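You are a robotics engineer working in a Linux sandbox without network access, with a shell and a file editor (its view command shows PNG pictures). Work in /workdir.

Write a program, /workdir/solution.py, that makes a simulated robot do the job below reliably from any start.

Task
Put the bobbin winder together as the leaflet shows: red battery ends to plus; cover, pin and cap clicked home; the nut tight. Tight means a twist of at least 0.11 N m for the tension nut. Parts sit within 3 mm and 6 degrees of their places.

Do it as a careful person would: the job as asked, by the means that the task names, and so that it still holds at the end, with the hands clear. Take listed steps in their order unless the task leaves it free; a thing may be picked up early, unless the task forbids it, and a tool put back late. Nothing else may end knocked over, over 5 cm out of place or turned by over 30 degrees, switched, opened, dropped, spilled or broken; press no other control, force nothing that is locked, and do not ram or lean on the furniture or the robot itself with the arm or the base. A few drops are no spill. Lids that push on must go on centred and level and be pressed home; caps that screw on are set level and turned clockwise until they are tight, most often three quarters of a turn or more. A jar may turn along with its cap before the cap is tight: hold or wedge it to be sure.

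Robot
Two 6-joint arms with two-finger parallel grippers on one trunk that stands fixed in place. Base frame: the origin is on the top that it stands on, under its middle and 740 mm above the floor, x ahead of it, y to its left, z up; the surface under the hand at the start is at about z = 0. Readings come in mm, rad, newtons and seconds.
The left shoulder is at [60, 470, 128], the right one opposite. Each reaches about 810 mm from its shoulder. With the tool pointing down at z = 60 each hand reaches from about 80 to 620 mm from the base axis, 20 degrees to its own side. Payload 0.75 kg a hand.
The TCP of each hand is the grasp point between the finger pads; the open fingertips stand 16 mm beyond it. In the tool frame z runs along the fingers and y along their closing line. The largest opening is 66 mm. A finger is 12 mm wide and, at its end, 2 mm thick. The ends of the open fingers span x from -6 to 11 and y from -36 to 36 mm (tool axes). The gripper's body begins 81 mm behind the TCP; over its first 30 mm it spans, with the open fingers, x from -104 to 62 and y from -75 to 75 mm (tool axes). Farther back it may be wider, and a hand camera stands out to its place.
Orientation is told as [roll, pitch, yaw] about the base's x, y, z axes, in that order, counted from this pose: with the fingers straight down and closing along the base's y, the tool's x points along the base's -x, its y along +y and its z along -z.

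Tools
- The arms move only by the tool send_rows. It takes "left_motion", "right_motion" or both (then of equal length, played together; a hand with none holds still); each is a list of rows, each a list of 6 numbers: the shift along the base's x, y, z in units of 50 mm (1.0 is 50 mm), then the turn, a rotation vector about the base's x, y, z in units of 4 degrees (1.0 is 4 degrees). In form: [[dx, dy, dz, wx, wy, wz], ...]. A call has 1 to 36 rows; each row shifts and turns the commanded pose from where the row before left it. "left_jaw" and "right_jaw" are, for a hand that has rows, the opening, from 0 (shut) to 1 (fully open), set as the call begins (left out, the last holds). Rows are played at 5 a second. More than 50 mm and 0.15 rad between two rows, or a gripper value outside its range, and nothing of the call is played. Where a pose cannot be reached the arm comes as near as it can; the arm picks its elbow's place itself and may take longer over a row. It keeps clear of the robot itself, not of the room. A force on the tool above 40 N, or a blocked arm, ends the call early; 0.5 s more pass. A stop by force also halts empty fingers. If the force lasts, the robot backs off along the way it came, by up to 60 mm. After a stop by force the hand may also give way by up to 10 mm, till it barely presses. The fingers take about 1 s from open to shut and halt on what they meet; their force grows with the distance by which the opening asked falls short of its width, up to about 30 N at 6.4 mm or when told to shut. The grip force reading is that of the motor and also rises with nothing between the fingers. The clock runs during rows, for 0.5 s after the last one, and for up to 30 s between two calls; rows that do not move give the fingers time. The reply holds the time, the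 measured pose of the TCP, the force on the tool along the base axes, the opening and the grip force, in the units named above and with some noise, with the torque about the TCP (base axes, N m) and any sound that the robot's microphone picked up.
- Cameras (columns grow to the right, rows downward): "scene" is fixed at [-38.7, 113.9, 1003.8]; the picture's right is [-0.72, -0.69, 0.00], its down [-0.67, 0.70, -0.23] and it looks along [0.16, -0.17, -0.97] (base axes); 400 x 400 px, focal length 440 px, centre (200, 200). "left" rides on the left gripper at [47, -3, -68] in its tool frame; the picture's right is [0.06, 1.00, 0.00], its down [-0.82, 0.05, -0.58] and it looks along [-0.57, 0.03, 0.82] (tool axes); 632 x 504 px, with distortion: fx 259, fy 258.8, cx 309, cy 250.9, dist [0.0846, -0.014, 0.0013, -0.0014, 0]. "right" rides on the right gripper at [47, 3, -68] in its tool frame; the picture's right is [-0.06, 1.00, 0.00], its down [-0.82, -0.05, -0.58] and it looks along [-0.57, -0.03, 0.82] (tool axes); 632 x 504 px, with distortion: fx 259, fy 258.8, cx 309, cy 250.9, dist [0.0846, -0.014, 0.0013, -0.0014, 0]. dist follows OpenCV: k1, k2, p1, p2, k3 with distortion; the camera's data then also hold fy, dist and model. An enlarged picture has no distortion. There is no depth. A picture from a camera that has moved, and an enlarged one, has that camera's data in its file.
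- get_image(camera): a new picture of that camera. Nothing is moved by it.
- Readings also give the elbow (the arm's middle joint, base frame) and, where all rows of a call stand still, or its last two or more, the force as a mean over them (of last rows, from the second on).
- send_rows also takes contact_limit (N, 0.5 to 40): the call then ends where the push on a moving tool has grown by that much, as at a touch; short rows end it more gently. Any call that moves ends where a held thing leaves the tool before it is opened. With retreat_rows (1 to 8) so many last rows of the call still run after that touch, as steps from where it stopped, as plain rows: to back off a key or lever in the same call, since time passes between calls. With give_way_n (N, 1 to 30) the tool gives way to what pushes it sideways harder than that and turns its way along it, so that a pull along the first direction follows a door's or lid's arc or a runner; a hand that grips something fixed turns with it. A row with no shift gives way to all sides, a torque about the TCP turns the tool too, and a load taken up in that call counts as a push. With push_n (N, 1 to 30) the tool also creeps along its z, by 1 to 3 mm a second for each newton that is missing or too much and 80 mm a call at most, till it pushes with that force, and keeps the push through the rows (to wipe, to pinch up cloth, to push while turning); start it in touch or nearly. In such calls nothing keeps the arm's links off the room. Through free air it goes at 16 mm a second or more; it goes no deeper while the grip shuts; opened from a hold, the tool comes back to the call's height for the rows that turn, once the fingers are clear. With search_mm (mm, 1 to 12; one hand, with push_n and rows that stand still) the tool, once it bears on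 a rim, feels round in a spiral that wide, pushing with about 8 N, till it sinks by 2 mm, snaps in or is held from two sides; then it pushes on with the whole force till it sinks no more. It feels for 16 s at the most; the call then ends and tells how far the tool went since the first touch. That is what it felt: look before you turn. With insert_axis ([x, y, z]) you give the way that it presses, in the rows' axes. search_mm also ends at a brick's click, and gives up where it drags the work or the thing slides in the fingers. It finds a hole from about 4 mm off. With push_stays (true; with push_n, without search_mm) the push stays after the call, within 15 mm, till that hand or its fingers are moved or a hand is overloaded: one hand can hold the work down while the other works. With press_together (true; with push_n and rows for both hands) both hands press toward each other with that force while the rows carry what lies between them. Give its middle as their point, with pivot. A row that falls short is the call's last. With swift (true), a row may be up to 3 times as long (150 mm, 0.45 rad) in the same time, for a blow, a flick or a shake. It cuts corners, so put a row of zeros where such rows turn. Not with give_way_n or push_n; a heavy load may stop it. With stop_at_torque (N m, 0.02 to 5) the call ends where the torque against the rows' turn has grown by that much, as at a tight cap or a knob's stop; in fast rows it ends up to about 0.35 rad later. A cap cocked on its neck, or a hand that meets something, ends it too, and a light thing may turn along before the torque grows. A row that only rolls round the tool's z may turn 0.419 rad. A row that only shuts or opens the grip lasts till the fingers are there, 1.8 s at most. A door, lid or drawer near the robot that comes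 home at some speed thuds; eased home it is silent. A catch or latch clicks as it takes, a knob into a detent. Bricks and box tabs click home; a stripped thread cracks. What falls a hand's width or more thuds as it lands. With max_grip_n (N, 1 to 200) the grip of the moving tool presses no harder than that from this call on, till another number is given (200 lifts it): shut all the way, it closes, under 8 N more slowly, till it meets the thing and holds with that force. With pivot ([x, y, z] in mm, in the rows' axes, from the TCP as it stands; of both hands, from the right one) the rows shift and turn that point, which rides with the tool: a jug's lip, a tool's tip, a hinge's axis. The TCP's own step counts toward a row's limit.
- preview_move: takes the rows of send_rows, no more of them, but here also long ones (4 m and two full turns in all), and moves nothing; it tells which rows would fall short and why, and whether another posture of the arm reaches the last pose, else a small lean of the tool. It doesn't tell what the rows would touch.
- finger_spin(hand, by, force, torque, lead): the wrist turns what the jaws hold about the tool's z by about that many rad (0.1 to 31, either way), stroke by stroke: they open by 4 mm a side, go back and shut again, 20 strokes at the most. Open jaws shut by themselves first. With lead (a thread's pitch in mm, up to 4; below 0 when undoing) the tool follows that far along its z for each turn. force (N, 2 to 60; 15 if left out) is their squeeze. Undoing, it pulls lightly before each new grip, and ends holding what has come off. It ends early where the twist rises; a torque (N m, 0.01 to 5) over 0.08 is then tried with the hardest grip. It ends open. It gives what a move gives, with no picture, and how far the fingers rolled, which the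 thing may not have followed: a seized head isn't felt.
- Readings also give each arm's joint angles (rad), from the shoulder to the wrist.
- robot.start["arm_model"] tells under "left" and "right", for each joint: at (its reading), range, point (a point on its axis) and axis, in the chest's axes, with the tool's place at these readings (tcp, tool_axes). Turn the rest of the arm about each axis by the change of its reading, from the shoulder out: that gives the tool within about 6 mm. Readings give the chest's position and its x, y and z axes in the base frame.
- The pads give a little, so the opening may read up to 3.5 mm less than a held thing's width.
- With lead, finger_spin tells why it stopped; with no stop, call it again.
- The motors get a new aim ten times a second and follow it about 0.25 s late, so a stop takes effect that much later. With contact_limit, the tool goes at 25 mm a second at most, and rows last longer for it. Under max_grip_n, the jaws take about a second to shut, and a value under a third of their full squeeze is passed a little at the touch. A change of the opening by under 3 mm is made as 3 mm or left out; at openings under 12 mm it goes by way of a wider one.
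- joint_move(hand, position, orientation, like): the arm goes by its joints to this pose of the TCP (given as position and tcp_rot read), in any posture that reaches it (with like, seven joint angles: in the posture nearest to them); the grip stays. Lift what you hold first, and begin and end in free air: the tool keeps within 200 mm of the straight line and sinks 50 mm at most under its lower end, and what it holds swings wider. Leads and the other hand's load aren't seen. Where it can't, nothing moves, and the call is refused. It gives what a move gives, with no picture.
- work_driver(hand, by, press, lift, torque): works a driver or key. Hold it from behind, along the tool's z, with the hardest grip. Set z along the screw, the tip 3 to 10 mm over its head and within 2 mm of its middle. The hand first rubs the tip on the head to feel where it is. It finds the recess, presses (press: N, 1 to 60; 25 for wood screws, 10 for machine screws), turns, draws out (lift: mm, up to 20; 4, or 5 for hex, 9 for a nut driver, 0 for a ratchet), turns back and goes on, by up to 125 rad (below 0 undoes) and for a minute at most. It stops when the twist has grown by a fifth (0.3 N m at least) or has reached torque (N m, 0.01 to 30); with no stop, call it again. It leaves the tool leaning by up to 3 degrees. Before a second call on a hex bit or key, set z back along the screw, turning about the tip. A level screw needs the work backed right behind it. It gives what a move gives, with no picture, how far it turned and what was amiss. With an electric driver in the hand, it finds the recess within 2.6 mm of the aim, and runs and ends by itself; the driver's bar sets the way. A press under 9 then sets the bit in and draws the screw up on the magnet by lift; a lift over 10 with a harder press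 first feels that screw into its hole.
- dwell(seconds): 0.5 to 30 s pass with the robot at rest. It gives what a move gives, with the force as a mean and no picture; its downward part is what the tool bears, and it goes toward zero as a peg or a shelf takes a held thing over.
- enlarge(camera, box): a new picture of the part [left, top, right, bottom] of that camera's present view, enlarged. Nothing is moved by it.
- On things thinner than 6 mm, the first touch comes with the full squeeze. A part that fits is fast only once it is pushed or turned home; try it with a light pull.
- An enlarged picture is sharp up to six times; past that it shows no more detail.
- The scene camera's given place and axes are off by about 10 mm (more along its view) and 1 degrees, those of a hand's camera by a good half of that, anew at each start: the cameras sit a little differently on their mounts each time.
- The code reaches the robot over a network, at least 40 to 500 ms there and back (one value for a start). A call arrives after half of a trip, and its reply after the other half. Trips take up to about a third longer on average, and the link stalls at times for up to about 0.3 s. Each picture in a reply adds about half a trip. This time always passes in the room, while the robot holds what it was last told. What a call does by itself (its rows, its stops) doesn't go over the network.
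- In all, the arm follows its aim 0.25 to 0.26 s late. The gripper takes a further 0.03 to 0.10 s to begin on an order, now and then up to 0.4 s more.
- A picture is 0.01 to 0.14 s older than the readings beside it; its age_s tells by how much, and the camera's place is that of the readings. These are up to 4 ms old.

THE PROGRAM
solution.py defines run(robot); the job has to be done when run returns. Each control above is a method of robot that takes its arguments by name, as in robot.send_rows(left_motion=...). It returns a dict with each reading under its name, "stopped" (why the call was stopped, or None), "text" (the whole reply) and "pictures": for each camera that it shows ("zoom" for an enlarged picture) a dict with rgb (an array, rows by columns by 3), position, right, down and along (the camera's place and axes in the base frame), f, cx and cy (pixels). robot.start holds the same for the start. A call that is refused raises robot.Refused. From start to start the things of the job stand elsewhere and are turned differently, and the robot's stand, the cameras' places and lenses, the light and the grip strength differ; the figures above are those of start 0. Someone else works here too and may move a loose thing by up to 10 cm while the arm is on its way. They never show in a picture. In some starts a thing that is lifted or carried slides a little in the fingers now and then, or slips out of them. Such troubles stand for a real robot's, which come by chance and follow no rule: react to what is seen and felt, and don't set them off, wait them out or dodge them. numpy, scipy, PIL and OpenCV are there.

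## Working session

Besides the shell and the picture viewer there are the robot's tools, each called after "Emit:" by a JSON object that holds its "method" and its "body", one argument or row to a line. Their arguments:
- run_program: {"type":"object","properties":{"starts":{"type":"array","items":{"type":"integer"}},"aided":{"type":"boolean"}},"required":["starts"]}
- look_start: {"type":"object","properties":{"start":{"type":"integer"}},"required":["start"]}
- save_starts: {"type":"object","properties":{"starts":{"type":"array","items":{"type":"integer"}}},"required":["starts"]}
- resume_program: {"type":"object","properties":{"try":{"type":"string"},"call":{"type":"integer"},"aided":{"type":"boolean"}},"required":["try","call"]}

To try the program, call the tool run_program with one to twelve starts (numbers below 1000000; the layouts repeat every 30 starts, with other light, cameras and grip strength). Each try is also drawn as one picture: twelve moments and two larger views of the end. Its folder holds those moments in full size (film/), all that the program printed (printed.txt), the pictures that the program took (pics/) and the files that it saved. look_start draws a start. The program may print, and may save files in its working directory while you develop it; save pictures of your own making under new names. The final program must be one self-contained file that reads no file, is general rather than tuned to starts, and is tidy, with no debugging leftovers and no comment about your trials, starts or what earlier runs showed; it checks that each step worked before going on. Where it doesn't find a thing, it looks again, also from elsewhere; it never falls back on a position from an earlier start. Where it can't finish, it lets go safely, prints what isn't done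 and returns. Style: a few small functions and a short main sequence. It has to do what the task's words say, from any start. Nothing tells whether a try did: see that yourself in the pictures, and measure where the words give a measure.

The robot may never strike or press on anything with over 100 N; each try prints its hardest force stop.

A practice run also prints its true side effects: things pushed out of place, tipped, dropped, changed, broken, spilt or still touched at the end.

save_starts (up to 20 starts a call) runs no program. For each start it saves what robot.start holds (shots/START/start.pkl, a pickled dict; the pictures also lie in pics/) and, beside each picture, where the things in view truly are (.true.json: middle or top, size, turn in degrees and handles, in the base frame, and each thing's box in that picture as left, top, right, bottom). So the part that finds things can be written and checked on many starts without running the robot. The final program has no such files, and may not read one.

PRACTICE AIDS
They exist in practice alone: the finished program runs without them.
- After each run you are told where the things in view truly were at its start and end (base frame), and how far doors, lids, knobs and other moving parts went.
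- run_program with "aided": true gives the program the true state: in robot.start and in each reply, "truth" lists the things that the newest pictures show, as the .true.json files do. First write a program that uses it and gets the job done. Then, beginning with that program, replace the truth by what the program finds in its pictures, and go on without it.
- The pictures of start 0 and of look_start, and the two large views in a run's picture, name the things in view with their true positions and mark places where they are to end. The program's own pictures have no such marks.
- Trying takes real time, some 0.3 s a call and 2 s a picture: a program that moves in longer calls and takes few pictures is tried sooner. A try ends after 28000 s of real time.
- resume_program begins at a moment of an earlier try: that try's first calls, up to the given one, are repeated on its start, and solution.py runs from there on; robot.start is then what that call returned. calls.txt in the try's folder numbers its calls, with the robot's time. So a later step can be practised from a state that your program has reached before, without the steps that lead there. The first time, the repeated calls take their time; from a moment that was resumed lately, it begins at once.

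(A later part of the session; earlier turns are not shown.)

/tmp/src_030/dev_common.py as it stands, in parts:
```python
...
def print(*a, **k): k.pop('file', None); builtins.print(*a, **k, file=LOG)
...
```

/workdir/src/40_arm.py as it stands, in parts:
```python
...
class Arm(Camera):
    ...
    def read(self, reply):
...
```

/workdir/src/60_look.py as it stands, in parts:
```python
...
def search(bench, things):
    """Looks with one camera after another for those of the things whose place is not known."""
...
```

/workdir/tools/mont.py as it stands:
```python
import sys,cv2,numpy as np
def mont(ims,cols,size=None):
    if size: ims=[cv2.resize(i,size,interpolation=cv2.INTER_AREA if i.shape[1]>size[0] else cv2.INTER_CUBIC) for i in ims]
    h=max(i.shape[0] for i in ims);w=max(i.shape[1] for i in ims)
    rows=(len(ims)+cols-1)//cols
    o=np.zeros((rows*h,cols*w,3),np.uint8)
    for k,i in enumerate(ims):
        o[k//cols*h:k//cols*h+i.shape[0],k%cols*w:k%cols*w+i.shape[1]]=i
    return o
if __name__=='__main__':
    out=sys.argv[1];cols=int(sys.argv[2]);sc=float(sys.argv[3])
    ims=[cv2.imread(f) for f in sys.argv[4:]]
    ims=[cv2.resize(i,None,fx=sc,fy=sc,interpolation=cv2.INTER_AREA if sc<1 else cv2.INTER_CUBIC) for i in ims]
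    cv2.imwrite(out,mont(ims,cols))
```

Emit:
{"method": "run_program", "body": {
  "starts": [58,59,60,61,72,73,74,76,80,85,86,116],
  "aided": false
}}

```text
start 58: the program ran to its end; ended at 1244 s after 788 calls; force stops 0; side effects: none; picture: runs/031_start58/film.png
truly, at the start (base frame, mm): bobbin winder body middle [266.0, 176.0, 42.0], turned -140.0 degrees; battery middle [251.0, -49.0, 15.0], turned 143.0 degrees; battery middle [196.0, -47.0, 15.0], turned 143.0 degrees; spool rest middle [374.0, -110.0, 19.0], turned -92.0 degrees; piecing thread spool middle [440.0, -28.0, 28.0], turned 88.0 degrees; tension disc middle [311.0, -42.0, 18.0], turned -92.0 degrees; tension disc middle [309.0, -92.0, 18.0], turned -92.0 degrees; tension spring middle [307.0, -142.0, 15.0], turned -92.0 degrees; large bobbin middle [303.0, -242.0, 20.0], turned -92.0 degrees; battery cover middle [219.0, -169.0, 18.0], turned -51.0 degrees; spool pin middle [368.0, -245.0, 57.0], turned -92.0 degrees; spool cap middle [383.0, -333.0, 8.0], turned -158.0 degrees; tension nut middle [327.0, -194.0, 16.0], turned -7.0 degrees; grey parts tray middle [282.0, -141.0, 13.0], turned -92.0 degrees; bobbin winder leaflet middle [572.0, -3.0, 133.0], turned -90.0 degrees
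truly, at the end (base frame, mm): bobbin winder body middle [265.0, 177.0, 42.0], turned -140.0 degrees; spool rest middle [334.0, 220.0, 54.0], turned -65.0 degrees; piecing thread spool middle [333.0, 220.0, 85.0], turned -127.0 degrees; large bobbin middle [186.0, 155.0, 52.0], turned -80.0 degrees; battery cover middle [258.0, 124.0, 46.0], turned 40.0 degrees; spool cap middle [333.0, 220.0, 121.0], turned -81.0 degrees; tension nut middle [247.0, 206.0, 75.0], turned 130.0 degrees; grey parts tray middle [281.0, -142.0, 13.0], turned -92.0 degrees

start 59: the program ran to its end; ended at 1383 s after 836 calls; force stops 0; side effects: none; picture: runs/031_start59/film.png
truly, at the start (base frame, mm): bobbin winder body middle [162.0, 147.0, 42.0], turned 75.0 degrees; battery middle [158.0, -111.0, 15.0], turned 172.0 degrees; battery middle [103.0, -113.0, 15.0], turned 172.0 degrees; spool rest middle [285.0, -161.0, 19.0], turned -88.0 degrees; piecing thread spool middle [306.0, 91.0, 28.0], turned 63.0 degrees; tension disc middle [218.0, -98.0, 18.0], turned -88.0 degrees; tension disc middle [220.0, -148.0, 18.0], turned -88.0 degrees; large bobbin middle [226.0, -298.0, 20.0], turned -88.0 degrees; battery cover middle [134.0, -252.0, 18.0], turned -88.0 degrees; spool pin middle [291.0, -295.0, 57.0], turned -88.0 degrees; spool cap middle [286.0, -65.0, 19.0], turned 85.0 degrees; tension nut middle [243.0, -231.0, 16.0], turned 53.0 degrees; bobbin winder leaflet middle [478.0, -67.0, 133.0], turned -93.0 degrees; grey parts tray middle [197.0, -199.0, 13.0], turned -88.0 degrees
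truly, at the end (base frame, mm): bobbin winder body middle [164.0, 147.0, 42.0], turned 75.0 degrees; spool rest middle [133.0, 72.0, 54.0], turned -120.0 degrees; piecing thread spool middle [133.0, 72.0, 85.0], turned 3.0 degrees; large bobbin middle [217.0, 210.0, 52.0], turned -90.0 degrees; battery cover middle [140.0, 195.0, 46.0], turned -105.0 degrees; spool cap middle [133.0, 72.0, 121.0], turned 41.0 degrees; tension nut middle [195.0, 133.0, 75.0], turned 32.0 degrees; grey parts tray middle [197.0, -198.0, 13.0], turned -87.0 degrees; bobbin winder leaflet middle [478.0, -67.0, 133.0], turned -93.0 degrees

start 60: the program ran to its end; ended at 1633 s after 865 calls; force stops 0; side effects: none; picture: runs/031_start60/film.png
truly, at the start (base frame, mm): bobbin winder body middle [186.0, 194.0, 42.0], turned 137.0 degrees; battery middle [159.0, -50.0, 15.0], turned 116.0 degrees; battery middle [104.0, -50.0, 15.0], turned 116.0 degrees; spool rest middle [284.0, -105.0, 19.0], turned -90.0 degrees; piecing thread spool middle [358.0, -263.0, 28.0], turned 8.0 degrees; tension disc middle [219.0, -40.0, 18.0], turned -90.0 degrees; tension disc middle [219.0, -90.0, 18.0], turned -90.0 degrees; tension spring middle [169.0, -177.0, 15.0], turned 57.0 degrees; large bobbin middle [219.0, -240.0, 20.0], turned -90.0 degrees; battery cover middle [129.0, -190.0, 18.0], turned -90.0 degrees; spool pin middle [284.0, -240.0, 57.0], turned -90.0 degrees; spool cap middle [112.0, -300.0, 13.0], turned -151.0 degrees; tension nut middle [219.0, -190.0, 16.0], turned -90.0 degrees; bobbin winder leaflet middle [451.0, 4.0, 133.0], turned -92.0 degrees; grey parts tray middle [194.0, -140.0, 13.0], turned -90.0 degrees
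truly, at the end (base frame, mm): bobbin winder body middle [187.0, 197.0, 42.0], turned 138.0 degrees; spool rest middle [240.0, 135.0, 54.0], turned 108.0 degrees; piecing thread spool middle [240.0, 135.0, 85.0], turned 117.0 degrees; tension disc middle [214.0, 219.0, 48.0], turned -102.0 degrees; tension disc middle [214.0, 219.0, 52.0], turned 78.0 degrees; tension spring middle [214.0, 218.0, 61.0], turned 166.0 degrees; large bobbin middle [154.0, 272.0, 52.0], turned -163.0 degrees; battery cover middle [133.0, 197.0, 46.0], turned -42.0 degrees; spool cap middle [240.0, 135.0, 121.0], turned 33.0 degrees; tension nut middle [214.0, 218.0, 75.0], turned 72.0 degrees; grey parts tray middle [194.0, -140.0, 13.0], turned -90.0 degrees; bobbin winder leaflet middle [451.0, 4.0, 133.0], turned -92.0 degrees

start 61: the program ran to its end; ended at 1355 s after 831 calls; force stops 0; side effects: none; picture: runs/031_start61/film.png
truly, at the start (base frame, mm): bobbin winder body middle [270.0, 117.0, 42.0], turned -158.0 degrees; battery middle [209.0, -150.0, 15.0], turned 148.0 degrees; battery middle [154.0, -150.0, 15.0], turned 148.0 degrees; spool rest middle [334.0, -205.0, 19.0], turned -90.0 degrees; piecing thread spool middle [8.0, -218.0, 28.0], turned -25.0 degrees; tension disc middle [269.0, -140.0, 18.0], turned -90.0 degrees; tension disc middle [269.0, -190.0, 18.0], turned -90.0 degrees; tension spring middle [249.0, -234.0, 15.0], turned 111.0 degrees; large bobbin middle [269.0, -340.0, 20.0], turned -90.0 degrees; battery cover middle [180.0, -257.0, 18.0], turned 72.0 degrees; spool pin middle [334.0, -340.0, 57.0], turned -90.0 degrees; spool cap middle [146.0, -50.0, 8.0], turned 91.0 degrees; tension nut middle [269.0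, -290.0, 16.0], turned -90.0 degrees; bobbin winder leaflet middle [528.0, -61.0, 133.0], turned -92.0 degrees; grey parts tray middle [244.0, -240.0, 13.0], turned -90.0 degrees
truly, at the end (base frame, mm): bobbin winder body middle [268.0, 120.0, 42.0], turned -157.0 degrees; spool rest middle [346.0, 141.0, 54.0], turned -67.0 degrees; piecing thread spool middle [346.0, 141.0, 85.0], turned -46.0 degrees; tension disc middle [260.0, 153.0, 48.0], turned -68.0 degrees; tension disc middle [260.0, 154.0, 52.0], turned -83.0 degrees; tension spring middle [259.0, 154.0, 61.0], turned -156.0 degrees; large bobbin middle [186.0, 123.0, 52.0], turned -127.0 degrees; battery cover middle [245.0, 71.0, 46.0], turned 23.0 degrees; spool cap middle [346.0, 142.0, 121.0], turned -171.0 degrees; tension nut middle [260.0, 153.0, 75.0], turned 30.0 degrees; grey parts tray middle [244.0, -240.0, 13.0], turned -90.0 degrees; bobbin winder leaflet middle [528.0, -61.0, 133.0], turned -92.0 degrees
619s c364 the rest is not where it was

start 72: the program ran to its end; ended at 1681 s after 1195 calls; force stops 0; side effects: none; picture: runs/031_start72/film.png
truly, at the start (base frame, mm): bobbin winder body middle [236.0, 201.0, 42.0], turned -172.0 degrees; battery middle [209.0, -50.0, 15.0], turned 163.0 degrees; battery middle [154.0, -50.0, 15.0], turned 163.0 degrees; spool rest middle [334.0, -105.0, 19.0], turned -90.0 degrees; piecing thread spool middle [356.0, -377.0, 28.0], turned 26.0 degrees; tension disc middle [269.0, -40.0, 18.0], turned -90.0 degrees; tension disc middle [269.0, -90.0, 18.0], turned -90.0 degrees; large bobbin middle [269.0, -240.0, 20.0], turned -90.0 degrees; battery cover middle [179.0, -190.0, 18.0], turned -90.0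 degrees; spool pin middle [334.0, -240.0, 57.0], turned -90.0 degrees; spool cap middle [327.0, -12.0, 18.0], turned -54.0 degrees; tension nut middle [230.0, -189.0, 16.0], turned -69.0 degrees; bobbin winder leaflet middle [522.0, 37.0, 133.0], turned -88.0 degrees; grey parts tray middle [244.0, -140.0, 13.0], turned -90.0 degrees
truly, at the end (base frame, mm): bobbin winder body middle [235.0, 205.0, 42.0], turned -171.0 degrees; spool rest middle [316.0, 207.0, 54.0], turned -81.0 degrees; piecing thread spool middle [316.0, 208.0, 85.0], turned 5.0 degrees; tension disc middle [235.0, 239.0, 48.0], turned -157.0 degrees; tension disc middle [235.0, 239.0, 52.0], turned -127.0 degrees; large bobbin middle [156.0, 227.0, 52.0], turned 84.0 degrees; battery cover middle [201.0, 163.0, 46.0], turned 9.0 degrees; spool cap middle [316.0, 207.0, 121.0], turned 138.0 degrees; tension nut middle [235.0, 239.0, 75.0], turned 45.0 degrees; grey parts tray middle [244.0, -140.0, 13.0], turned -90.0 degrees; bobbin winder leaflet middle [522.0, 37.0, 133.0], turned -88.0 degrees
1097s c712 the nut is not where it was
1211s c869 not found: nut

start 73: the program ran to its end; ended at 1429 s after 805 calls; force stops 0; side effects: none; picture: runs/031_start73/film.png
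truly, at the start (base frame, mm): bobbin winder body middle [184.0, 179.0, 42.0], turned -179.0 degrees; battery middle [214.0, -59.0, 15.0], turned 140.0 degrees; battery middle [159.0, -60.0, 15.0], turned 140.0 degrees; spool rest middle [340.0, -111.0, 19.0], turned -89.0 degrees; piecing thread spool middle [4.0, -113.0, 28.0], turned -155.0 degrees; tension disc middle [274.0, -48.0, 18.0], turned -89.0 degrees; tension disc middle [275.0, -98.0, 18.0], turned -89.0 degrees; tension spring middle [289.0, -130.0, 15.0], turned -17.0 degrees; large bobbin middle [278.0, -248.0, 20.0], turned -89.0 degrees; battery cover middle [212.0, -216.0, 18.0], turned -113.0 degrees; spool pin middle [343.0, -246.0, 57.0], turned -89.0 degrees; spool cap middle [365.0, 85.0, 8.0], turned 2.0 degrees; tension nut middle [277.0, -198.0, 16.0], turned -89.0 degrees; bobbin winder leaflet middle [517.0, 70.0, 133.0], turned -93.0 degrees; grey parts tray middle [251.0, -148.0, 13.0], turned -89.0 degrees
truly, at the end (base frame, mm): bobbin winder body middle [183.0, 181.0, 42.0], turned -178.0 degrees; spool rest middle [264.0, 172.0, 54.0], turned -59.0 degrees; piecing thread spool middle [264.0, 172.0, 85.0], turned 132.0 degrees; tension disc middle [188.0, 215.0, 48.0], turned -164.0 degrees; tension disc middle [188.0, 215.0, 52.0], turned -59.0 degrees; tension spring middle [188.0, 215.0, 61.0], turned 29.0 degrees; large bobbin middle [107.0, 213.0, 52.0], turned -61.0 degrees; battery cover middle [144.0, 144.0, 46.0], turned 2.0 degrees; spool cap middle [264.0, 173.0, 121.0], turned 34.0 degrees; tension nut middle [187.0, 215.0, 75.0], turned 178.0 degrees; grey parts tray middle [251.0, -148.0, 13.0], turned -89.0 degrees; bobbin winder leaflet middle [517.0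, 70.0, 133.0], turned -93.0 degrees

start 74: the program ran to its end; ended at 1323 s after 829 calls; force stops 0; side effects: none; picture: runs/031_start74/film.png
truly, at the start (base frame, mm): bobbin winder body middle [115.0, 215.0, 42.0], turned 83.0 degrees; battery middle [159.0, -50.0, 15.0], turned 166.0 degrees; battery middle [104.0, -50.0, 15.0], turned 166.0 degrees; spool rest middle [284.0, -105.0, 19.0], turned -90.0 degrees; piecing thread spool middle [-21.0, -93.0, 28.0], turned 90.0 degrees; tension disc middle [219.0, -40.0, 18.0], turned -90.0 degrees; tension disc middle [219.0, -90.0, 18.0], turned -90.0 degrees; large bobbin middle [219.0, -240.0, 20.0], turned -90.0 degrees; battery cover middle [284.0, -367.0, 10.0], turned 167.0 degrees; spool pin middle [284.0, -240.0, 57.0], turned -90.0 degrees; spool cap middle [320.0, -184.0, 19.0], turned -158.0 degrees; tension nut middle [153.0, -171.0, 16.0], turned 19.0 degrees; bobbin winder leaflet middle [459.0, -33.0, 133.0], turned -90.0 degrees; grey parts tray middle [194.0, -140.0, 13.0], turned -90.0 degrees
truly, at the end (base frame, mm): bobbin winder body middle [152.0, 213.0, 42.0], turned 92.0 degrees; spool rest middle [145.0, 132.0, 54.0], turned 92.0 degrees; piecing thread spool middle [146.0, 132.0, 85.0], turned 19.0 degrees; tension disc middle [186.0, 210.0, 48.0], turned -73.0 degrees; tension disc middle [186.0, 210.0, 52.0], turned 138.0 degrees; tension spring middle [186.0, 210.0, 61.0], turned -57.0 degrees; large bobbin middle [184.0, 289.0, 52.0], turned -75.0 degrees; battery cover middle [115.0, 252.0, 46.0], turned 92.0 degrees; spool cap middle [145.0, 132.0, 121.0], turned 73.0 degrees; tension nut middle [186.0, 210.0, 75.0], turned 89.0 degrees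; grey parts tray middle [193.0, -139.0, 13.0], turned -90.0 degrees; bobbin winder leaflet middle [459.0, -33.0, 133.0], turned -90.0 degrees
1245s c764 the bobbin is not where it was

start 76: the program ran to its end; ended at 861 s after 551 calls; force stops 0; side effects: none; picture: runs/031_start76/film.png
truly, at the start (base frame, mm): bobbin winder body middle [208.0, 194.0, 42.0], turned 43.0 degrees; battery middle [163.0, -56.0, 15.0], turned 128.0 degrees; battery middle [108.0, -60.0, 15.0], turned 128.0 degrees; spool rest middle [291.0, -103.0, 19.0], turned -86.0 degrees; piecing thread spool middle [421.0, -286.0, 28.0], turned -29.0 degrees; tension disc middle [222.0, -43.0, 18.0], turned -86.0 degrees; tension disc middle [225.0, -93.0, 18.0], turned -86.0 degrees; tension spring middle [243.0, -141.0, 15.0], turned 133.0 degrees; large bobbin middle [235.0, -242.0, 20.0], turned -86.0 degrees; battery cover middle [128.0, -214.0, 18.0], turned -111.0 degrees; spool pin middle [300.0, -238.0, 57.0], turned -86.0 degrees; spool cap middle [34.0, -173.0, 8.0], turned -89.0 degrees; tension nut middle [232.0, -192.0, 16.0], turned -86.0 degrees; bobbin winder leaflet middle [462.0, 23.0, 133.0], turned -89.0 degrees; grey parts tray middle [204.0, -144.0, 13.0], turned -86.0 degrees
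truly, at the end (base frame, mm): bobbin winder body middle [208.0, 194.0, 42.0], turned 43.0 degrees; spool rest middle [142.0, 147.0, 54.0], turned -107.0 degrees; piecing thread spool middle [141.0, 148.0, 85.0], turned -92.0 degrees; tension disc middle [222.0, -43.0, 18.0], turned -86.0 degrees; tension disc middle [225.0, -92.0, 18.0], turned -86.0 degrees; tension spring middle [243.0, -141.0, 15.0], turned 133.0 degrees; large bobbin middle [235.0, -242.0, 20.0], turned -86.0 degrees; battery cover middle [213.0, 248.0, 46.0], turned 43.0 degrees; spool pin middle [142.0, 148.0, 85.0], turned -62.0 degrees; spool cap middle [-13.0, -99.0, 8.0], turned -89.0 degrees; tension nut middle [232.0, -192.0, 16.0], turned -86.0 degrees; grey parts tray middle [204.0, -144.0, 13.0], turned -86.0 degrees; bobbin winder leaflet middle [462.0, 23.0, 133.0], turned -89.0 degrees
791s c458 the cap is not where it was
806s c485 the cap cannot be gripped where it seems to be
837s c551 the cap could not be fitted

start 80: the program ran to its end; ended at 1580 s after 1327 calls; force stops 0; side effects: none; picture: runs/031_start80/film.png
truly, at the start (base frame, mm): bobbin winder body middle [217.0, 148.0, 42.0], turned 74.0 degrees; battery middle [259.0, -100.0, 15.0], turned 172.0 degrees; battery middle [204.0, -100.0, 15.0], turned 172.0 degrees; spool rest middle [384.0, -155.0, 19.0], turned -90.0 degrees; piecing thread spool middle [397.0, -225.0, 36.0], turned 38.0 degrees; tension disc middle [319.0, -90.0, 18.0], turned -90.0 degrees; tension disc middle [319.0, -140.0, 18.0], turned -90.0 degrees; tension spring middle [309.0, -236.0, 15.0], turned -75.0 degrees; large bobbin middle [319.0, -290.0, 20.0], turned -90.0 degrees; battery cover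 middle [528.0, -352.0, 10.0], turned 52.0 degrees; spool pin middle [384.0, -290.0, 57.0], turned -90.0 degrees; spool cap middle [384.0, -90.0, 23.0], turned -90.0 degrees; tension nut middle [242.0, -219.0, 16.0], turned -134.0 degrees; grey parts tray middle [294.0, -190.0, 13.0], turned -90.0 degrees; bobbin winder leaflet middle [573.0, -37.0, 133.0], turned -93.0 degrees
truly, at the end (base frame, mm): bobbin winder body middle [257.0, 136.0, 42.0], turned 32.0 degrees; spool rest middle [184.0, 102.0, 54.0], turned 150.0 degrees; piecing thread spool middle [185.0, 102.0, 85.0], turned 54.0 degrees; tension disc middle [270.0, 105.0, 48.0], turned 46.0 degrees; tension disc middle [270.0, 105.0, 52.0], turned 111.0 degrees; tension spring middle [309.0, -236.0, 15.0], turned -75.0 degrees; large bobbin middle [319.0, -290.0, 20.0], turned -90.0 degrees; battery cover middle [272.0, 188.0, 46.0], turned -148.0 degrees; spool cap middle [186.0, 103.0, 122.0], turned -133.0 degrees; tension nut middle [242.0, -219.0, 16.0], turned -134.0 degrees; grey parts tray middle [294.0, -190.0, 13.0], turned -90.0 degrees; bobbin winder leaflet middle [573.0, -37.0, 133.0], turned -93.0 degrees
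381s c237 the spool is not where it was
1064s c702 the second disc does not go into its seat
1329s c894 the second disc has slipped out
1335s c919 the second disc cannot be gripped where it seems to be
1507s c1221 not found: second disc
1580s c1327 the second disc could not be fitted

start 85: the program ran to its end; ended at 1429 s after 857 calls; force stops 0; side effects: none; picture: runs/031_start85/film.png
truly, at the start (base frame, mm): bobbin winder body middle [189.0, 139.0, 42.0], turned -114.0 degrees; battery middle [159.0, -100.0, 15.0], turned 148.0 degrees; battery middle [104.0, -100.0, 15.0], turned 148.0 degrees; spool rest middle [284.0, -155.0, 19.0], turned -90.0 degrees; piecing thread spool middle [292.0, -244.0, 36.0], turned -79.0 degrees; tension disc middle [219.0, -90.0, 18.0], turned -90.0 degrees; tension disc middle [219.0, -140.0, 18.0], turned -90.0 degrees; large bobbin middle [219.0, -290.0, 20.0], turned -90.0 degrees; battery cover middle [129.0, -240.0, 18.0], turned -90.0 degrees; spool pin middle [284.0, -290.0, 57.0], turned -90.0 degrees; spool cap middle [368.0, -334.0, 8.0], turned -112.0 degrees; tension nut middle [204.0, -185.0, 16.0], turned 126.0 degrees; grey parts tray middle [194.0, -190.0, 13.0], turned -90.0 degrees; bobbin winder leaflet middle [473.0, -49.0, 133.0], turned -90.0 degrees
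truly, at the end (base frame, mm): bobbin winder body middle [187.0, 142.0, 42.0], turned -115.0 degrees; spool rest middle [230.0, 210.0, 54.0], turned -84.0 degrees; piecing thread spool middle [230.0, 210.0, 85.0], turned -12.0 degrees; tension disc middle [158.0, 160.0, 48.0], turned 156.0 degrees; tension disc middle [158.0, 160.0, 52.0], turned -85.0 degrees; tension spring middle [158.0, 161.0, 61.0], turned -53.0 degrees; large bobbin middle [125.0, 88.0, 52.0], turned 3.0 degrees; battery cover middle [203.0, 90.0, 46.0], turned 66.0 degrees; spool cap middle [229.0, 210.0, 121.0], turned 60.0 degrees; tension nut middle [158.0, 160.0, 75.0], turned -144.0 degrees; grey parts tray middle [194.0, -188.0, 13.0], turned -90.0 degrees; bobbin winder leaflet middle [473.0, -49.0, 133.0], turned -90.0 degrees

start 86: the program ran to its end; ended at 1728 s after 1120 calls; force stops 0; side effects: none; picture: runs/031_start86/film.png
truly, at the start (base frame, mm): bobbin winder body middle [236.0, 161.0, 42.0], turned -83.0 degrees; battery middle [268.0, -53.0, 15.0], turned 172.0 degrees; battery middle [213.0, -55.0, 15.0], turned 172.0 degrees; spool rest middle [395.0, -104.0, 19.0], turned -88.0 degrees; piecing thread spool middle [411.0, 49.0, 28.0], turned 52.0 degrees; tension disc middle [328.0, -41.0, 18.0], turned -88.0 degrees; tension disc middle [329.0, -91.0, 18.0], turned -88.0 degrees; tension spring middle [324.0, -200.0, 15.0], turned -110.0 degrees; large bobbin middle [334.0, -241.0, 20.0], turned -88.0 degrees; battery cover middle [30.0, -150.0, 10.0], turned 94.0 degrees; spool pin middle [399.0, -239.0, 57.0], turned -88.0 degrees; spool cap middle [393.0, 134.0, 8.0], turned -116.0 degrees; tension nut middle [260.0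, -136.0, 16.0], turned -62.0 degrees; grey parts tray middle [306.0, -142.0, 13.0], turned -88.0 degrees; bobbin winder leaflet middle [574.0, 47.0, 133.0], turned -92.0 degrees
truly, at the end (base frame, mm): bobbin winder body middle [234.0, 161.0, 42.0], turned -83.0 degrees; spool rest middle [235.0, 241.0, 54.0], turned -84.0 degrees; piecing thread spool middle [234.0, 241.0, 85.0], turned -90.0 degrees; large bobbin middle [209.0, 82.0, 52.0], turned 112.0 degrees; battery cover middle [274.0, 125.0, 46.0], turned -84.0 degrees; spool cap middle [234.0, 241.0, 121.0], turned -92.0 degrees; tension nut middle [199.0, 162.0, 75.0], turned -104.0 degrees; grey parts tray middle [305.0, -141.0, 13.0], turned -88.0 degrees; bobbin winder leaflet middle [574.0, 47.0, 133.0], turned -92.0 degrees
616s c438 not found: cover

start 116: the program ran to its end; ended at 1300 s after 845 calls; force stops 0; side effects: none; picture: runs/031_start116/film.png
truly, at the start (base frame, mm): bobbin winder body middle [236.0, 162.0, 42.0], turned -83.0 degrees; battery middle [268.0, -53.0, 15.0], turned 172.0 degrees; battery middle [213.0, -55.0, 15.0], turned 172.0 degrees; spool rest middle [395.0, -104.0, 19.0], turned -88.0 degrees; piecing thread spool middle [411.0, 49.0, 28.0], turned 52.0 degrees; tension disc middle [328.0, -41.0, 18.0], turned -88.0 degrees; tension disc middle [329.0, -91.0, 18.0], turned -88.0 degrees; tension spring middle [324.0, -200.0, 15.0], turned -110.0 degrees; large bobbin middle [334.0, -241.0, 20.0], turned -88.0 degrees; battery cover middle [30.0, -150.0, 10.0], turned 94.0 degrees; spool pin middle [399.0, -239.0, 57.0], turned -88.0 degrees; spool cap middle [393.0, 134.0, 8.0], turned -116.0 degrees; tension nut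 middle [260.0, -136.0, 16.0], turned -62.0 degrees; grey parts tray middle [306.0, -142.0, 13.0], turned -88.0 degrees; bobbin winder leaflet middle [574.0, 48.0, 133.0], turned -92.0 degrees
truly, at the end (base frame, mm): bobbin winder body middle [234.0, 162.0, 42.0], turned -83.0 degrees; spool rest middle [234.0, 241.0, 54.0], turned -84.0 degrees; piecing thread spool middle [235.0, 241.0, 85.0], turned 59.0 degrees; tension disc middle [199.0, 163.0, 48.0], turned -53.0 degrees; tension disc middle [199.0, 162.0, 52.0], turned -68.0 degrees; tension spring middle [199.0, 163.0, 61.0], turned -23.0 degrees; large bobbin middle [209.0, 83.0, 52.0], turned 52.0 degrees; battery cover middle [274.0, 126.0, 46.0], turned 97.0 degrees; spool cap middle [234.0, 242.0, 121.0], turned -62.0 degrees; tension nut middle [200.0, 163.0, 75.0], turned 104.0 degrees; grey parts tray middle [305.0, -141.0, 13.0], turned -88.0 degrees; bobbin winder leaflet middle [574.0, 48.0, 133.0], turned -92.0 degrees
```

```bash
cd /workdir; awk '/advance second disc/{f=1} f' runs/031_start80/log.txt | cut -c1-420 | head -90
```

```text
-- advance second disc call 545 t=844
take relay right second disc 1.7 lean 0 t=844 cpu=97
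  [078] measure r second disc q=0.88 s=1.0 at (309.7,-137.1,16) tilt 0.0 d=(-0.7,0,0,0,0,0)
    lower r (-0.5,-0.9,9.5|2) (0.9,0.4,1.7|1) (1.1,0.6,0.5|3)
    width 23.9 25 22.5
-- advance second disc call 556 t=863
    width 23.9 25 22.7
  [079] measure_held r second disc q=0.88 s=0.9 at (277.9,-0.1,40.8) tilt 0.1 d=(0,0.2,1.6,0.2,0,0)
    lower r (-0.5,-0.5,10.9|2) (-0.0,0.8,4.3|2) (-0.1,0.8,4.0|14)
set_down right  t=878 cpu=99 call=565
-- advance second disc call 565 t=878
take fit left second disc 1.9 lean 0 t=878 cpu=99
  [080] measure l second disc q=0.87 s=1.0 at (280.4,2.4,0.2) tilt 0.0 d=(-0.2,3,0.2,0,0,0)
    lower l (-0.2,0.2,10.2|3) (-0.2,-0.4,1.8|2) (-0.2,-0.3,1.2|11)
    width 23.9 25 22.8
-- advance second disc call 579 t=902
    width 23.9 25 22.5
  [081] measure_held l second disc q=0.97 s=0.9 at (239.6,139.4,124.8) tilt 0.7 d=(-0.3,0.1,1.5,0,-0.4,0)
  [082] measure_body l  q=0.92 s=0.2 at (208.2,152.8,0.1) tilt 0.1 d=(0.5,-1,-1.1,-0.6,0.1,0.1)
  [083] measure_post l  q=0.67 s=1.0 at (242.8,140.6,84.1) tilt 0.1 d=(2.7,-2.7,0,0,0,0)
    lower l (0.7,-0.5,39.2|2) (0.0,0.7,35.4|2) (-0.8,0.2,34.0|7)
    lower l (-1.5,0.3,38.2|3) (0.0,-0.4,34.6|2) (0.0,-0.3,34.3|2) (0.2,-0.4,33.8|8)
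    lower l (-0.4,0.2,38.3|3) (-0.4,-0.3,34.7|3) (-0.3,-0.5,33.9|6) (-0.2,-0.5,33.8|7)
    lower l (0.0,0.2,38.1|2) (0.3,-0.3,34.8|2) (-0.1,-0.4,33.8|7)
    lower l (-0.5,-0.2,38.2|2) (-0.8,0.6,34.9|2) (-1.0,0.6,33.8|6) (-1.0,0.6,33.7|8)
    lower l (-1.6,0.0,38.6|2) (-0.3,-1.0,34.7|2) (-0.4,-1.0,33.7|7)
    lower l (-0.6,-0.4,38.2|2) (-0.6,-0.2,34.5|3) (-0.6,-0.4,33.4|7)
    lower l (-1.1,-0.1,38.2|4) (-0.7,-0.5,34.4|3) (-0.6,-0.2,33.8|8)
    lower l (-1.1,0.3,36.4|2) (-0.6,-0.5,33.9|3) (-0.6,-0.4,33.5|5) (-0.6,-0.5,33.4|7)
    lower l (-1.3,-0.5,38.0|2) (-1.5,-0.4,34.4|2) (-1.4,-0.3,33.2|8)
    lower l (-0.7,0.1,37.5|4) (-0.9,0.2,34.6|2) (-1.1,0.7,32.4|2) (-0.8,-0.1,31.5|8)
SETBACK the second disc does not go into its seat
Trying again: the second disc does not go into its seat.
-- advance second disc call 703 t=1069
    width 23.9 25 23.1
  [084] measure_held l second disc q=0.64 s=0.9 at (239.6,137.6,123.2) tilt 0.5 d=(-0.8,0,1.6,0,-0.3,0)
  [085] measure_body l  q=0.92 s=0.2 at (207.9,152.9,0.1) tilt 0.1 d=(0.1,0.3,0,-0.1,0,0)
  [086] measure_post l  q=0.79 s=1.0 at (239.5,138.3,84.2) tilt 0.2 d=(-0.5,-0.5,0,0,0,0)
    lower l (0.3,0.1,38.0|2) (0.3,0.4,34.4|3) (0.2,0.3,33.5|3) (0.5,-0.1,32.5|2) (0.0,0.1,31.3|2) (-0.2,0.7,30.3|3) (-0.5,0.9,29.1|8)
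    lower l (-0.2,-0.5,38.2|3) (0.1,-1.1,34.4|3) (-0.1,-0.6,33.4|3) (0.1,-0.5,31.8|2) (-0.0,-0.5,30.6|2) (-0.3,-0.6,29.7|4) (-0.1,-0.4,28.0|7)
    lower l (-0.4,0.0,38.2|2) (-0.2,-0.5,34.5|2) (-0.5,0.5,32.5|2) (-0.4,0.6,32.1|4) (-0.4,0.5,31.7|7)
    lower l (-0.4,-0.4,37.9|2) (-0.0,-0.8,33.8|2) (0.0,-0.6,33.3|3) (0.4,-0.5,32.8|5) (0.7,-0.5,32.1|7)
    lower l (-1.0,0.3,37.0|2) (-0.5,-0.7,33.7|1) (-0.9,-1.0,32.3|4) (-1.0,-1.1,31.9|5) (-1.0,-0.6,31.2|9)
    lower l (-1.0,-0.3,37.2|2) (0.1,-1.4,35.5|4) (0.3,-1.8,35.0|6) (0.3,-2.0,32.6|3) (0.3,-2.1,32.0|4) (0.4,-1.9,30.6|4) (0.5,-2.1,29.3|11)
    lower l (-0.8,-0.2,36.7|2) (-1.1,0.6,33.6|3) (-0.6,0.2,31.6|9)
    lower l (-0.5,-0.3,36.9|3) (-0.0,-0.9,35.2|4) (0.3,-1.6,33.5|4) (0.7,-1.7,32.8|4) (1.2,-1.0,30.8|4) (1.4,-0.8,29.4|10)
    lower l (-0.9,-0.2,36.7|2) (-0.9,0.4,33.3|3) (-1.2,-0.3,31.6|8)
    lower l (-0.5,-0.2,37.8|2) (-0.6,-0.3,33.5|3) (-0.2,-0.5,32.6|6) (0.0,-0.3,32.3|7)
    lower l (-1.8,-0.7,36.8|1) (-1.0,-1.5,34.0|4) (-0.8,-1.3,33.1|3) (-1.2,-1.2,31.4|3) (-1.1,-1.2,30.0|5) (-1.2,-1.1,29.5|10)
SETBACK the second disc does not go into its seat
Trying again: the second disc does not go into its seat.
-- advance second disc call 858 t=1276
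    width 23.9 25 22.2
  [087] measure_held l second disc q=0.62 s=0.9 at (277.8,-1.5,37.9) tilt 0.1 d=(0.2,0.1,0.7,-0.1,-0.3,0)
    lower l (-0.8,-0.1,12.8|1) (-0.2,-1.4,7.0|5) (0.2,-1.6,3.9|12)
set_down left  t=1293 cpu=104 call=867
-- advance second disc call 867 t=1293
take fit left second disc 2.5 lean 0 t=1293 cpu=105
  [088] measure l second disc q=0.91 s=1.0 at (280.4,-1.8,0.1) tilt 0.0 d=(0.7,2.1,0.1,0,0,0)
    lower l (-0.2,-0.2,10.0|2) (-0.6,0.1,1.5|2) (-0.6,0.1,1.2|10)
    width 23.9 25 22.6
-- advance second disc call 876 t=1305
    width 23.9 25 22.6
  [089] measure_held l second disc q=0.95 s=0.9 at (239.8,139.7,124.8) tilt 0.6 d=(-0.5,0.1,1,0,0.4,0)
  [090] measure_body l  q=0.85 s=0.2 at (207.8,153,0.3) tilt 0.2 d=(0,0.2,0.2,0.1,0.2,-0.2)
  [091] measure_post l  q=0.77 s=1.0 at (239.2,138.4,84.4) tilt 0.2 d=(-0.6,-0.3,0,0,0,0)
    ! l 1324 893 ['stopped in row 4 (left hand): the held thing left the tool; the commanded pose is now the measured one']
SETBACK the left arm was stopped
    lower l (-0.4,0.6,37.7|2) (-0.3,-0.2,35.1|2) (-0.0,-0.8,33.4|2) (-0.2,-0.3,32.1|2) (-0.3,-0.2,31.0|1) (-0.3,-0.2,29.4|2) (-0.1,-0.7,26.5|2)
Trying again: the left arm was stopped.
    ! l 1329 894 ['stopped in row 18 (left hand): the held thing left the tool; the commanded pose is now the measured one']
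SETBACK the left arm was stopped
Trying again: the left arm was stopped.
SETBACK the second disc has slipped out
the second disc has slipped out
  [092] measure s second disc q=0.17 s=1.0 at (306,-143,16) tilt 0.0 d=(5.1,-3.1,0,0,0,0)
  [093] measure s second disc q=0.84 s=1.0 at (267.5,110.2,36) tilt 0.0 d=(0.2,0.2,0,0,0,0)
search_small scene [('second disc', [268.0, 110.0, 36.0])] t=1335 cpu=109 call=919
-- advance second disc call 919 t=1335
SETBACK the second disc cannot be gripped where it seems to be
Trying again: the second disc cannot be gripped where it seems to be.
  [094] measure r second disc q=0.12 s=1.0 at (308.7,-137.4,16) tilt 0.0 d=(-0.6,-0.4,0,0,0,0)
search_small right [('second disc', None)] t=1345 cpu=111 call=936
search_small right [('second disc', None)] t=1355 cpu=112 call=946
search_small right [('second disc', None)] t=1365 cpu=113 call=955
  [095] measure r second disc q=0.08 s=1.0 at (309,-138.2,16) tilt 0.0 d=(0.3,-0.1,0,0,0,0)
search_small right [('second disc', None)] t=1370 cpu=114 call=967
  [096] measure l second disc q=0.12 s=0.9 at (305.4,-133,16) tilt 0.0 d=(-4.9,-3.8,0,0,0,0)
search_small left [('second disc', None)] t=1382 cpu=117 call=989
search_small left [('second disc', None)] t=1391 cpu=117 call=999
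```

View /workdir/runs/031_start80/film.png

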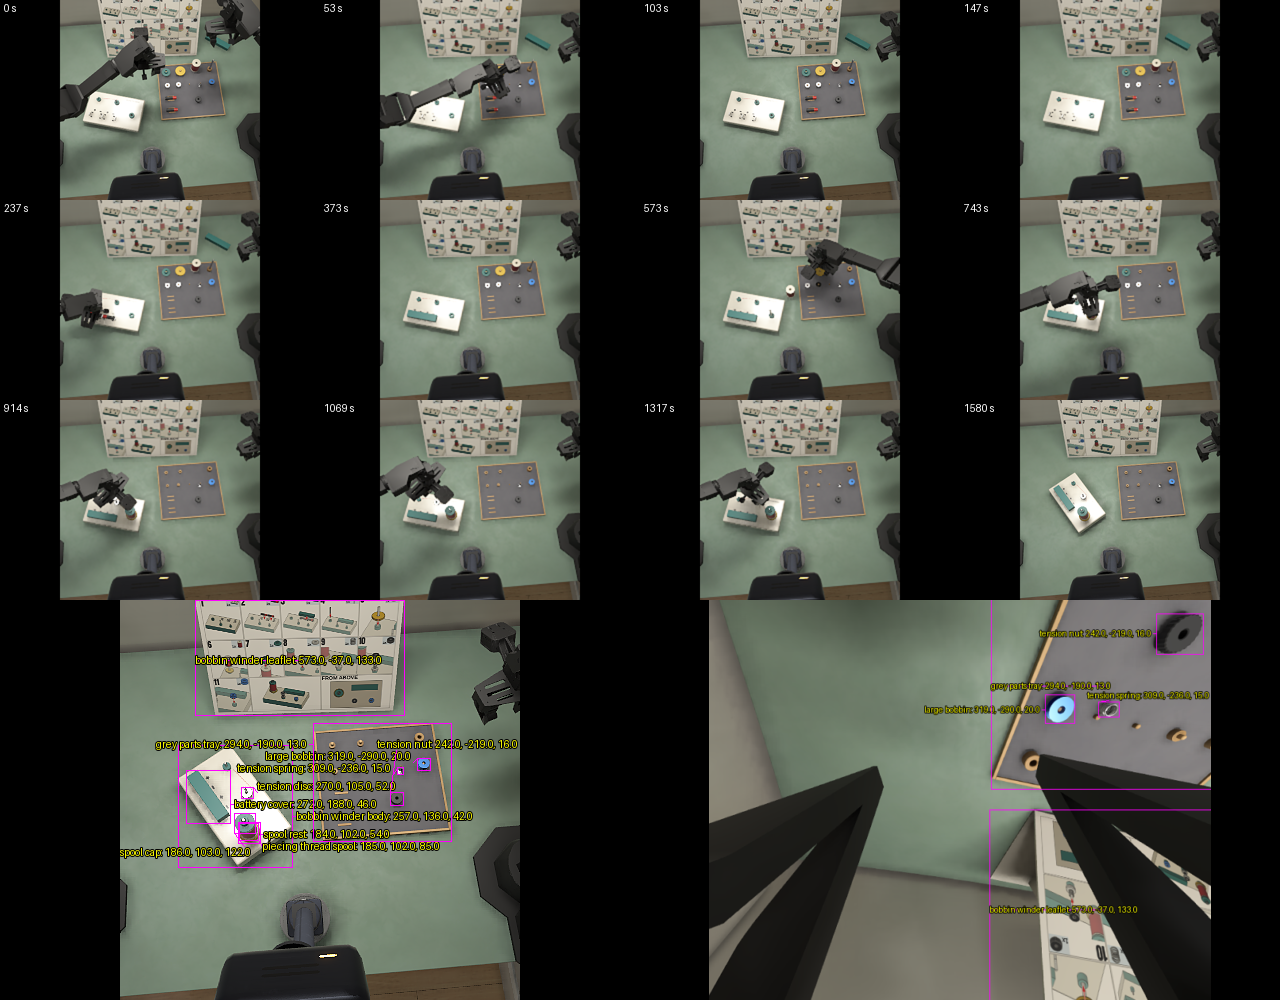

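```bash
cd /workdir && sed -n '885,920p' runs/031_start80/calls.txt | cut -c1-260; ls runs/031_start80 | grep -v '^[fts][0-9]'; cd runs/031_start80; python ../../tools/mont.py /tmp/m.png 3 0.8 f083.jpg f084.jpg f086.jpg f087.jpg f091.jpg f093.jpg
```

```text
885 1316.0 s send_rows
886 1317.2 s send_rows
887 1318.2 s send_rows
888 1319.0 s send_rows
889 1319.8 s send_rows
890 1320.6 s send_rows
891 1321.3 s send_rows
892 1322.3 s send_rows
893 1324.4 s send_rows
894 1329.0 s send_rows
895 1331.0 s send_rows
896 1334.6 s send_rows
897 1335.4 s joint_move
898 1335.5 s enlarge
899 1335.8 s enlarge
900 1336.0 s enlarge
901 1336.2 s enlarge
902 1336.5 s enlarge
903 1336.7 s enlarge
904 1337.0 s enlarge
905 1337.2 s enlarge
906 1337.4 s enlarge
907 1337.7 s enlarge
908 1338.0 s enlarge
909 1338.2 s enlarge
910 1338.5 s enlarge
911 1338.7 s enlarge
912 1338.9 s enlarge
913 1339.2 s enlarge
914 1339.5 s enlarge
915 1339.7 s enlarge
916 1339.9 s enlarge
917 1340.1 s enlarge
918 1340.3 s enlarge
919 1340.5 s enlarge
920 1344.1 s send_rows
calls.txt
film
film.png
log.txt
pics
printed.txt
solution.py
```

View /tmp/m.png

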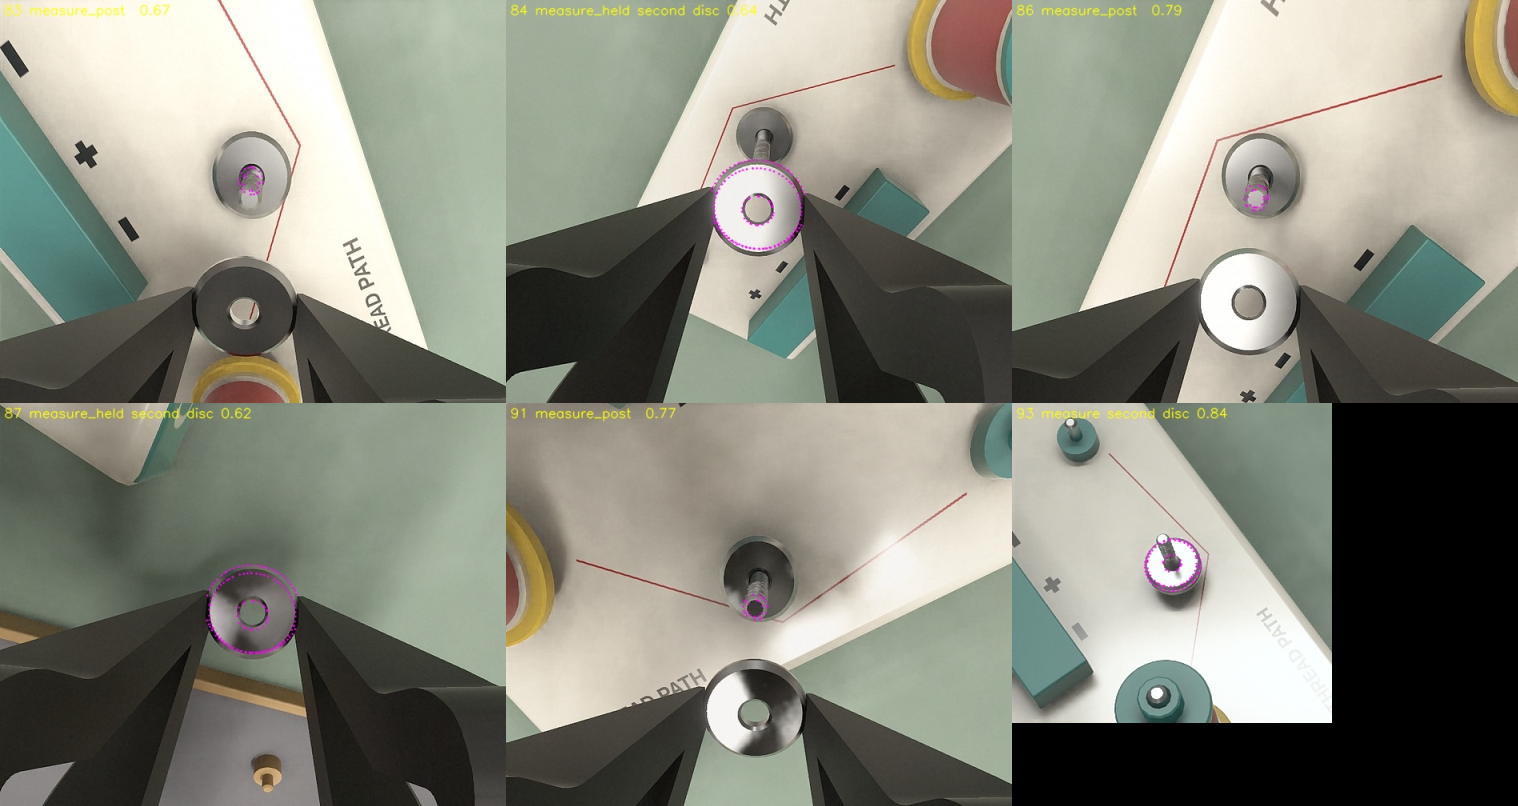

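```bash
cd /workdir && python - <<'E'
import re,glob,numpy as np
R={'pin':[],'stud':[],'spindle':[]}
for f in sorted(glob.glob('runs/031_start*/log.txt')):
    L=open(f).read().split('\n')
    for i,l in enumerate(L):
        m=re.search(r'\[(\d+)\] measure_post l  q=([\d.]+) s=([\d.]+) at \(([^)]*)\).*d=\(([^)]*)\)',l)
        if m:
            z=float(m[4].split(',')[2]); d=np.array(m[5].split(','),float)[:2]; n=0
            for k in L[i+1:]:
                if k.startswith('    lower'): n+=1
                else: break
            R['pin' if z>100 else 'stud' if z>70 else 'spindle'].append((round(float(np.hypot(*d)),1),float(m[2]),n,f.split('start')[1].split('/')[0]+'/'+m[1]))
for k,v in R.items(): print(k,len(v),'median',np.median([x[0] for x in v]),'\n  largest',sorted(v)[-8:],'\n  multi',[x for x in v if x[2]>1])
E
echo; awk '/advance cap/{f=1} f' runs/031_start76/log.txt | cut -c1-250 | head -16; echo; grep -n -B8 -A22 "SETBACK the nut is not where" runs/031_start72/log.txt | cut -c1-200
```

```text
pin 35 median 2.0 
  largest [(3.0, 0.83, 0, '80/071'), (3.2, 0.68, 1, '61/074'), (3.2, 0.79, 0, '58/067'), (3.2, 0.89, 1, '58/060'), (3.3, 0.85, 1, '85/074'), (3.5, 0.54, 1, '85/067'), (3.6, 0.92, 1, '116/070'), (4.0, 0.97, 1, '80/066')] 
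  multi [(0.0, 0.0, 4, '74/068')]
stud 44 median 0.35 
  largest [(0.7, 0.85, 1, '61/093'), (0.9, 0.58, 1, '74/085'), (0.9, 0.81, 1, '61/086'), (1.0, 0.81, 1, '72/091'), (1.2, 0.47, 5, '60/082'), (1.3, 0.83, 1, '61/100'), (3.1, 0.52, 6, '72/111'), (3.8, 0.67, 11, '80/083')] 
  multi [(0.6, 0.85, 3, '58/091'), (1.2, 0.47, 5, '60/082'), (0.2, 0.67, 5, '72/086'), (3.1, 0.52, 6, '72/111'), (3.8, 0.67, 11, '80/083'), (0.7, 0.79, 11, '80/086'), (0.0, 0.74, 3, '85/084')]
spindle 10 median 0.0 
  largest [(0.0, 0.92, 1, '73/100'), (0.0, 0.98, 1, '74/108'), (0.0, 0.99, 1, '85/106'), (0.0, 1.0, 1, '60/104'), (0.1, 0.85, 1, '86/127'), (0.1, 1.0, 1, '72/119'), (0.2, 0.83, 1, '58/099'), (0.3, 1.0, 1, '116/107')] 
  multi []

-- advance cap call 453 t=777
take relay right cap 10.3 lean 45 t=777 cpu=103
  [068] measure r cap q=0.13 s=1.0 at (4.2,-150.3,7.7) tilt 29.6 d=(17.9,-17,-0.3,29.2,-0.6,0)
SETBACK the cap is not where it was
Trying again: the cap is not where it was.
    ! r 796 459 ['the right upper arm leant on something, up to 47 N', 'hardest press of base, trunk or arm so far: 47 N', 'stopped in row 24 (right hand): the arm was blocked (upper arm on something outside); the commanded pose is now the measured o
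SETBACK the right arm was stopped
Trying again: the right arm was stopped.
    ! r 798 460 ['the right upper arm leant on something, up to 47 N', 'hardest press of base, trunk or arm so far: 47 N', 'stopped in row 7 (right hand): the arm was blocked (upper arm on something outside); the commanded pose is now the measured on
SETBACK the right arm was stopped
Trying again: the right arm was stopped.
    ! r 801 461 ['the right upper arm leant on something, up to 43 N', 'hardest press of base, trunk or arm so far: 47 N', 'stopped in row 7 (right hand): the arm was blocked (upper arm on something outside); the commanded pose is now the measured on
SETBACK the right arm was stopped
Trying again: the right arm was stopped.
    ! r 805 462 ['hardest press of base, trunk or arm so far: 47 N']
    ! r 806 463 ['hardest press of base, trunk or arm so far: 47 N']

222-  [090] measure_body l  q=0.85 s=0.1 at (236.5,197.4,0.3) tilt 0.2 d=(0.6,-0.5,0.7,0,0.2,-0.1)
223-  [091] measure_post l  q=0.81 s=1.0 at (237.8,232.1,84.3) tilt 0.2 d=(-1,-0.3,0,0,0,0)
224-    lower l (-0.2,-0.1,34.6|3) (-0.4,0.2,31.8|3) (-0.6,0.2,30.3|3) (-0.3,-0.4,28.4|5) (-0.5,0.0,27.1|3) (-0.6,-0.1,25.2|4) (-0.6,-0.0,22.5|3) (-0.5,-0.1,15.0|3) (-0.4,0.1,10.8|3) (-0.5,0.2,7.8|3) 
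225-  [092] measure l spring q=0.77 s=0.8 at (237,232.1,54.3) tilt 0.2 d=(0.2,-0.8,0,0,0,0)
226-install spring  t=1084 cpu=115 call=707
227--- advance nut call 707 t=1084
228-take relay right nut 1.7 lean 5 t=1084 cpu=116
229-  [093] measure r nut q=0.00 s=1.0 at (225.6,-193,8.1) tilt 6.0 d=(-0.2,0.6,0,-0.6,0.1,0)
230:SETBACK the nut is not where it was
231-Trying again: the nut is not where it was.
232-  [094] measure s nut q=0.11 s=1.0 at (264,-195.9,8) tilt 0.3 d=(1.3,-4.1,0,-0.2,0.2,0)
233-search_small scene [('nut', None)] t=1112 cpu=118 call=736
234-  [095] measure r nut q=0.10 s=1.0 at (265.1,-195.9,8) tilt 0.5 d=(1.3,-2.9,0,0.4,-0.4,0)
235-search_small right [('nut', None)] t=1124 cpu=120 call=754
236-search_small right [('nut', None)] t=1135 cpu=121 call=764
237-search_small right [('nut', None)] t=1149 cpu=122 call=773
238-  [096] measure r nut q=0.05 s=0.8 at (267.9,-190.8,8) tilt 0.4 d=(-3.8,-0.2,0,0.4,0.2,0)
239-search_small right [('nut', None)] t=1155 cpu=123 call=786
240-  [097] measure l nut q=0.09 s=1.0 at (265.7,-198.2,8) tilt 3.2 d=(3.6,-2.3,0,-2,-2.5,0)
241-search_small left [('nut', None)] t=1168 cpu=126 call=810
242-  [098] measure l nut q=0.02 s=1.0 at (267.9,-194.3,8) tilt 0.4 d=(-0.3,-0.1,0,0.2,-0.4,0)
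243-search_small left [('nut', None)] t=1181 cpu=128 call=826
244-search_small left [('nut', None)] t=1192 cpu=130 call=839
245-search_small left [('nut', None)] t=1206 cpu=130 call=846
246-  [099] measure s nut q=0.11 s=1.0 at (264,-195.9,8) tilt 0.3 d=(1.3,-4.1,0,-0.2,0.2,0)
247-search_small scene [('nut', None)] t=1211 cpu=132 call=869
248--- advance nut call 869 t=1211
249-SETBACK not found: nut
250-Trying again: not found: nut.
251-  [100] measure s nut q=0.11 s=1.0 at (264,-195.9,8) tilt 0.3 d=(1.3,-4.1,0,-0.2,0.2,0)
252-  [101] measure s bobbin q=0.77 s=1.0 at (267.8,-244.8,14) tilt 0.0 d=(0.2,0.6,0,0,0,0)
```

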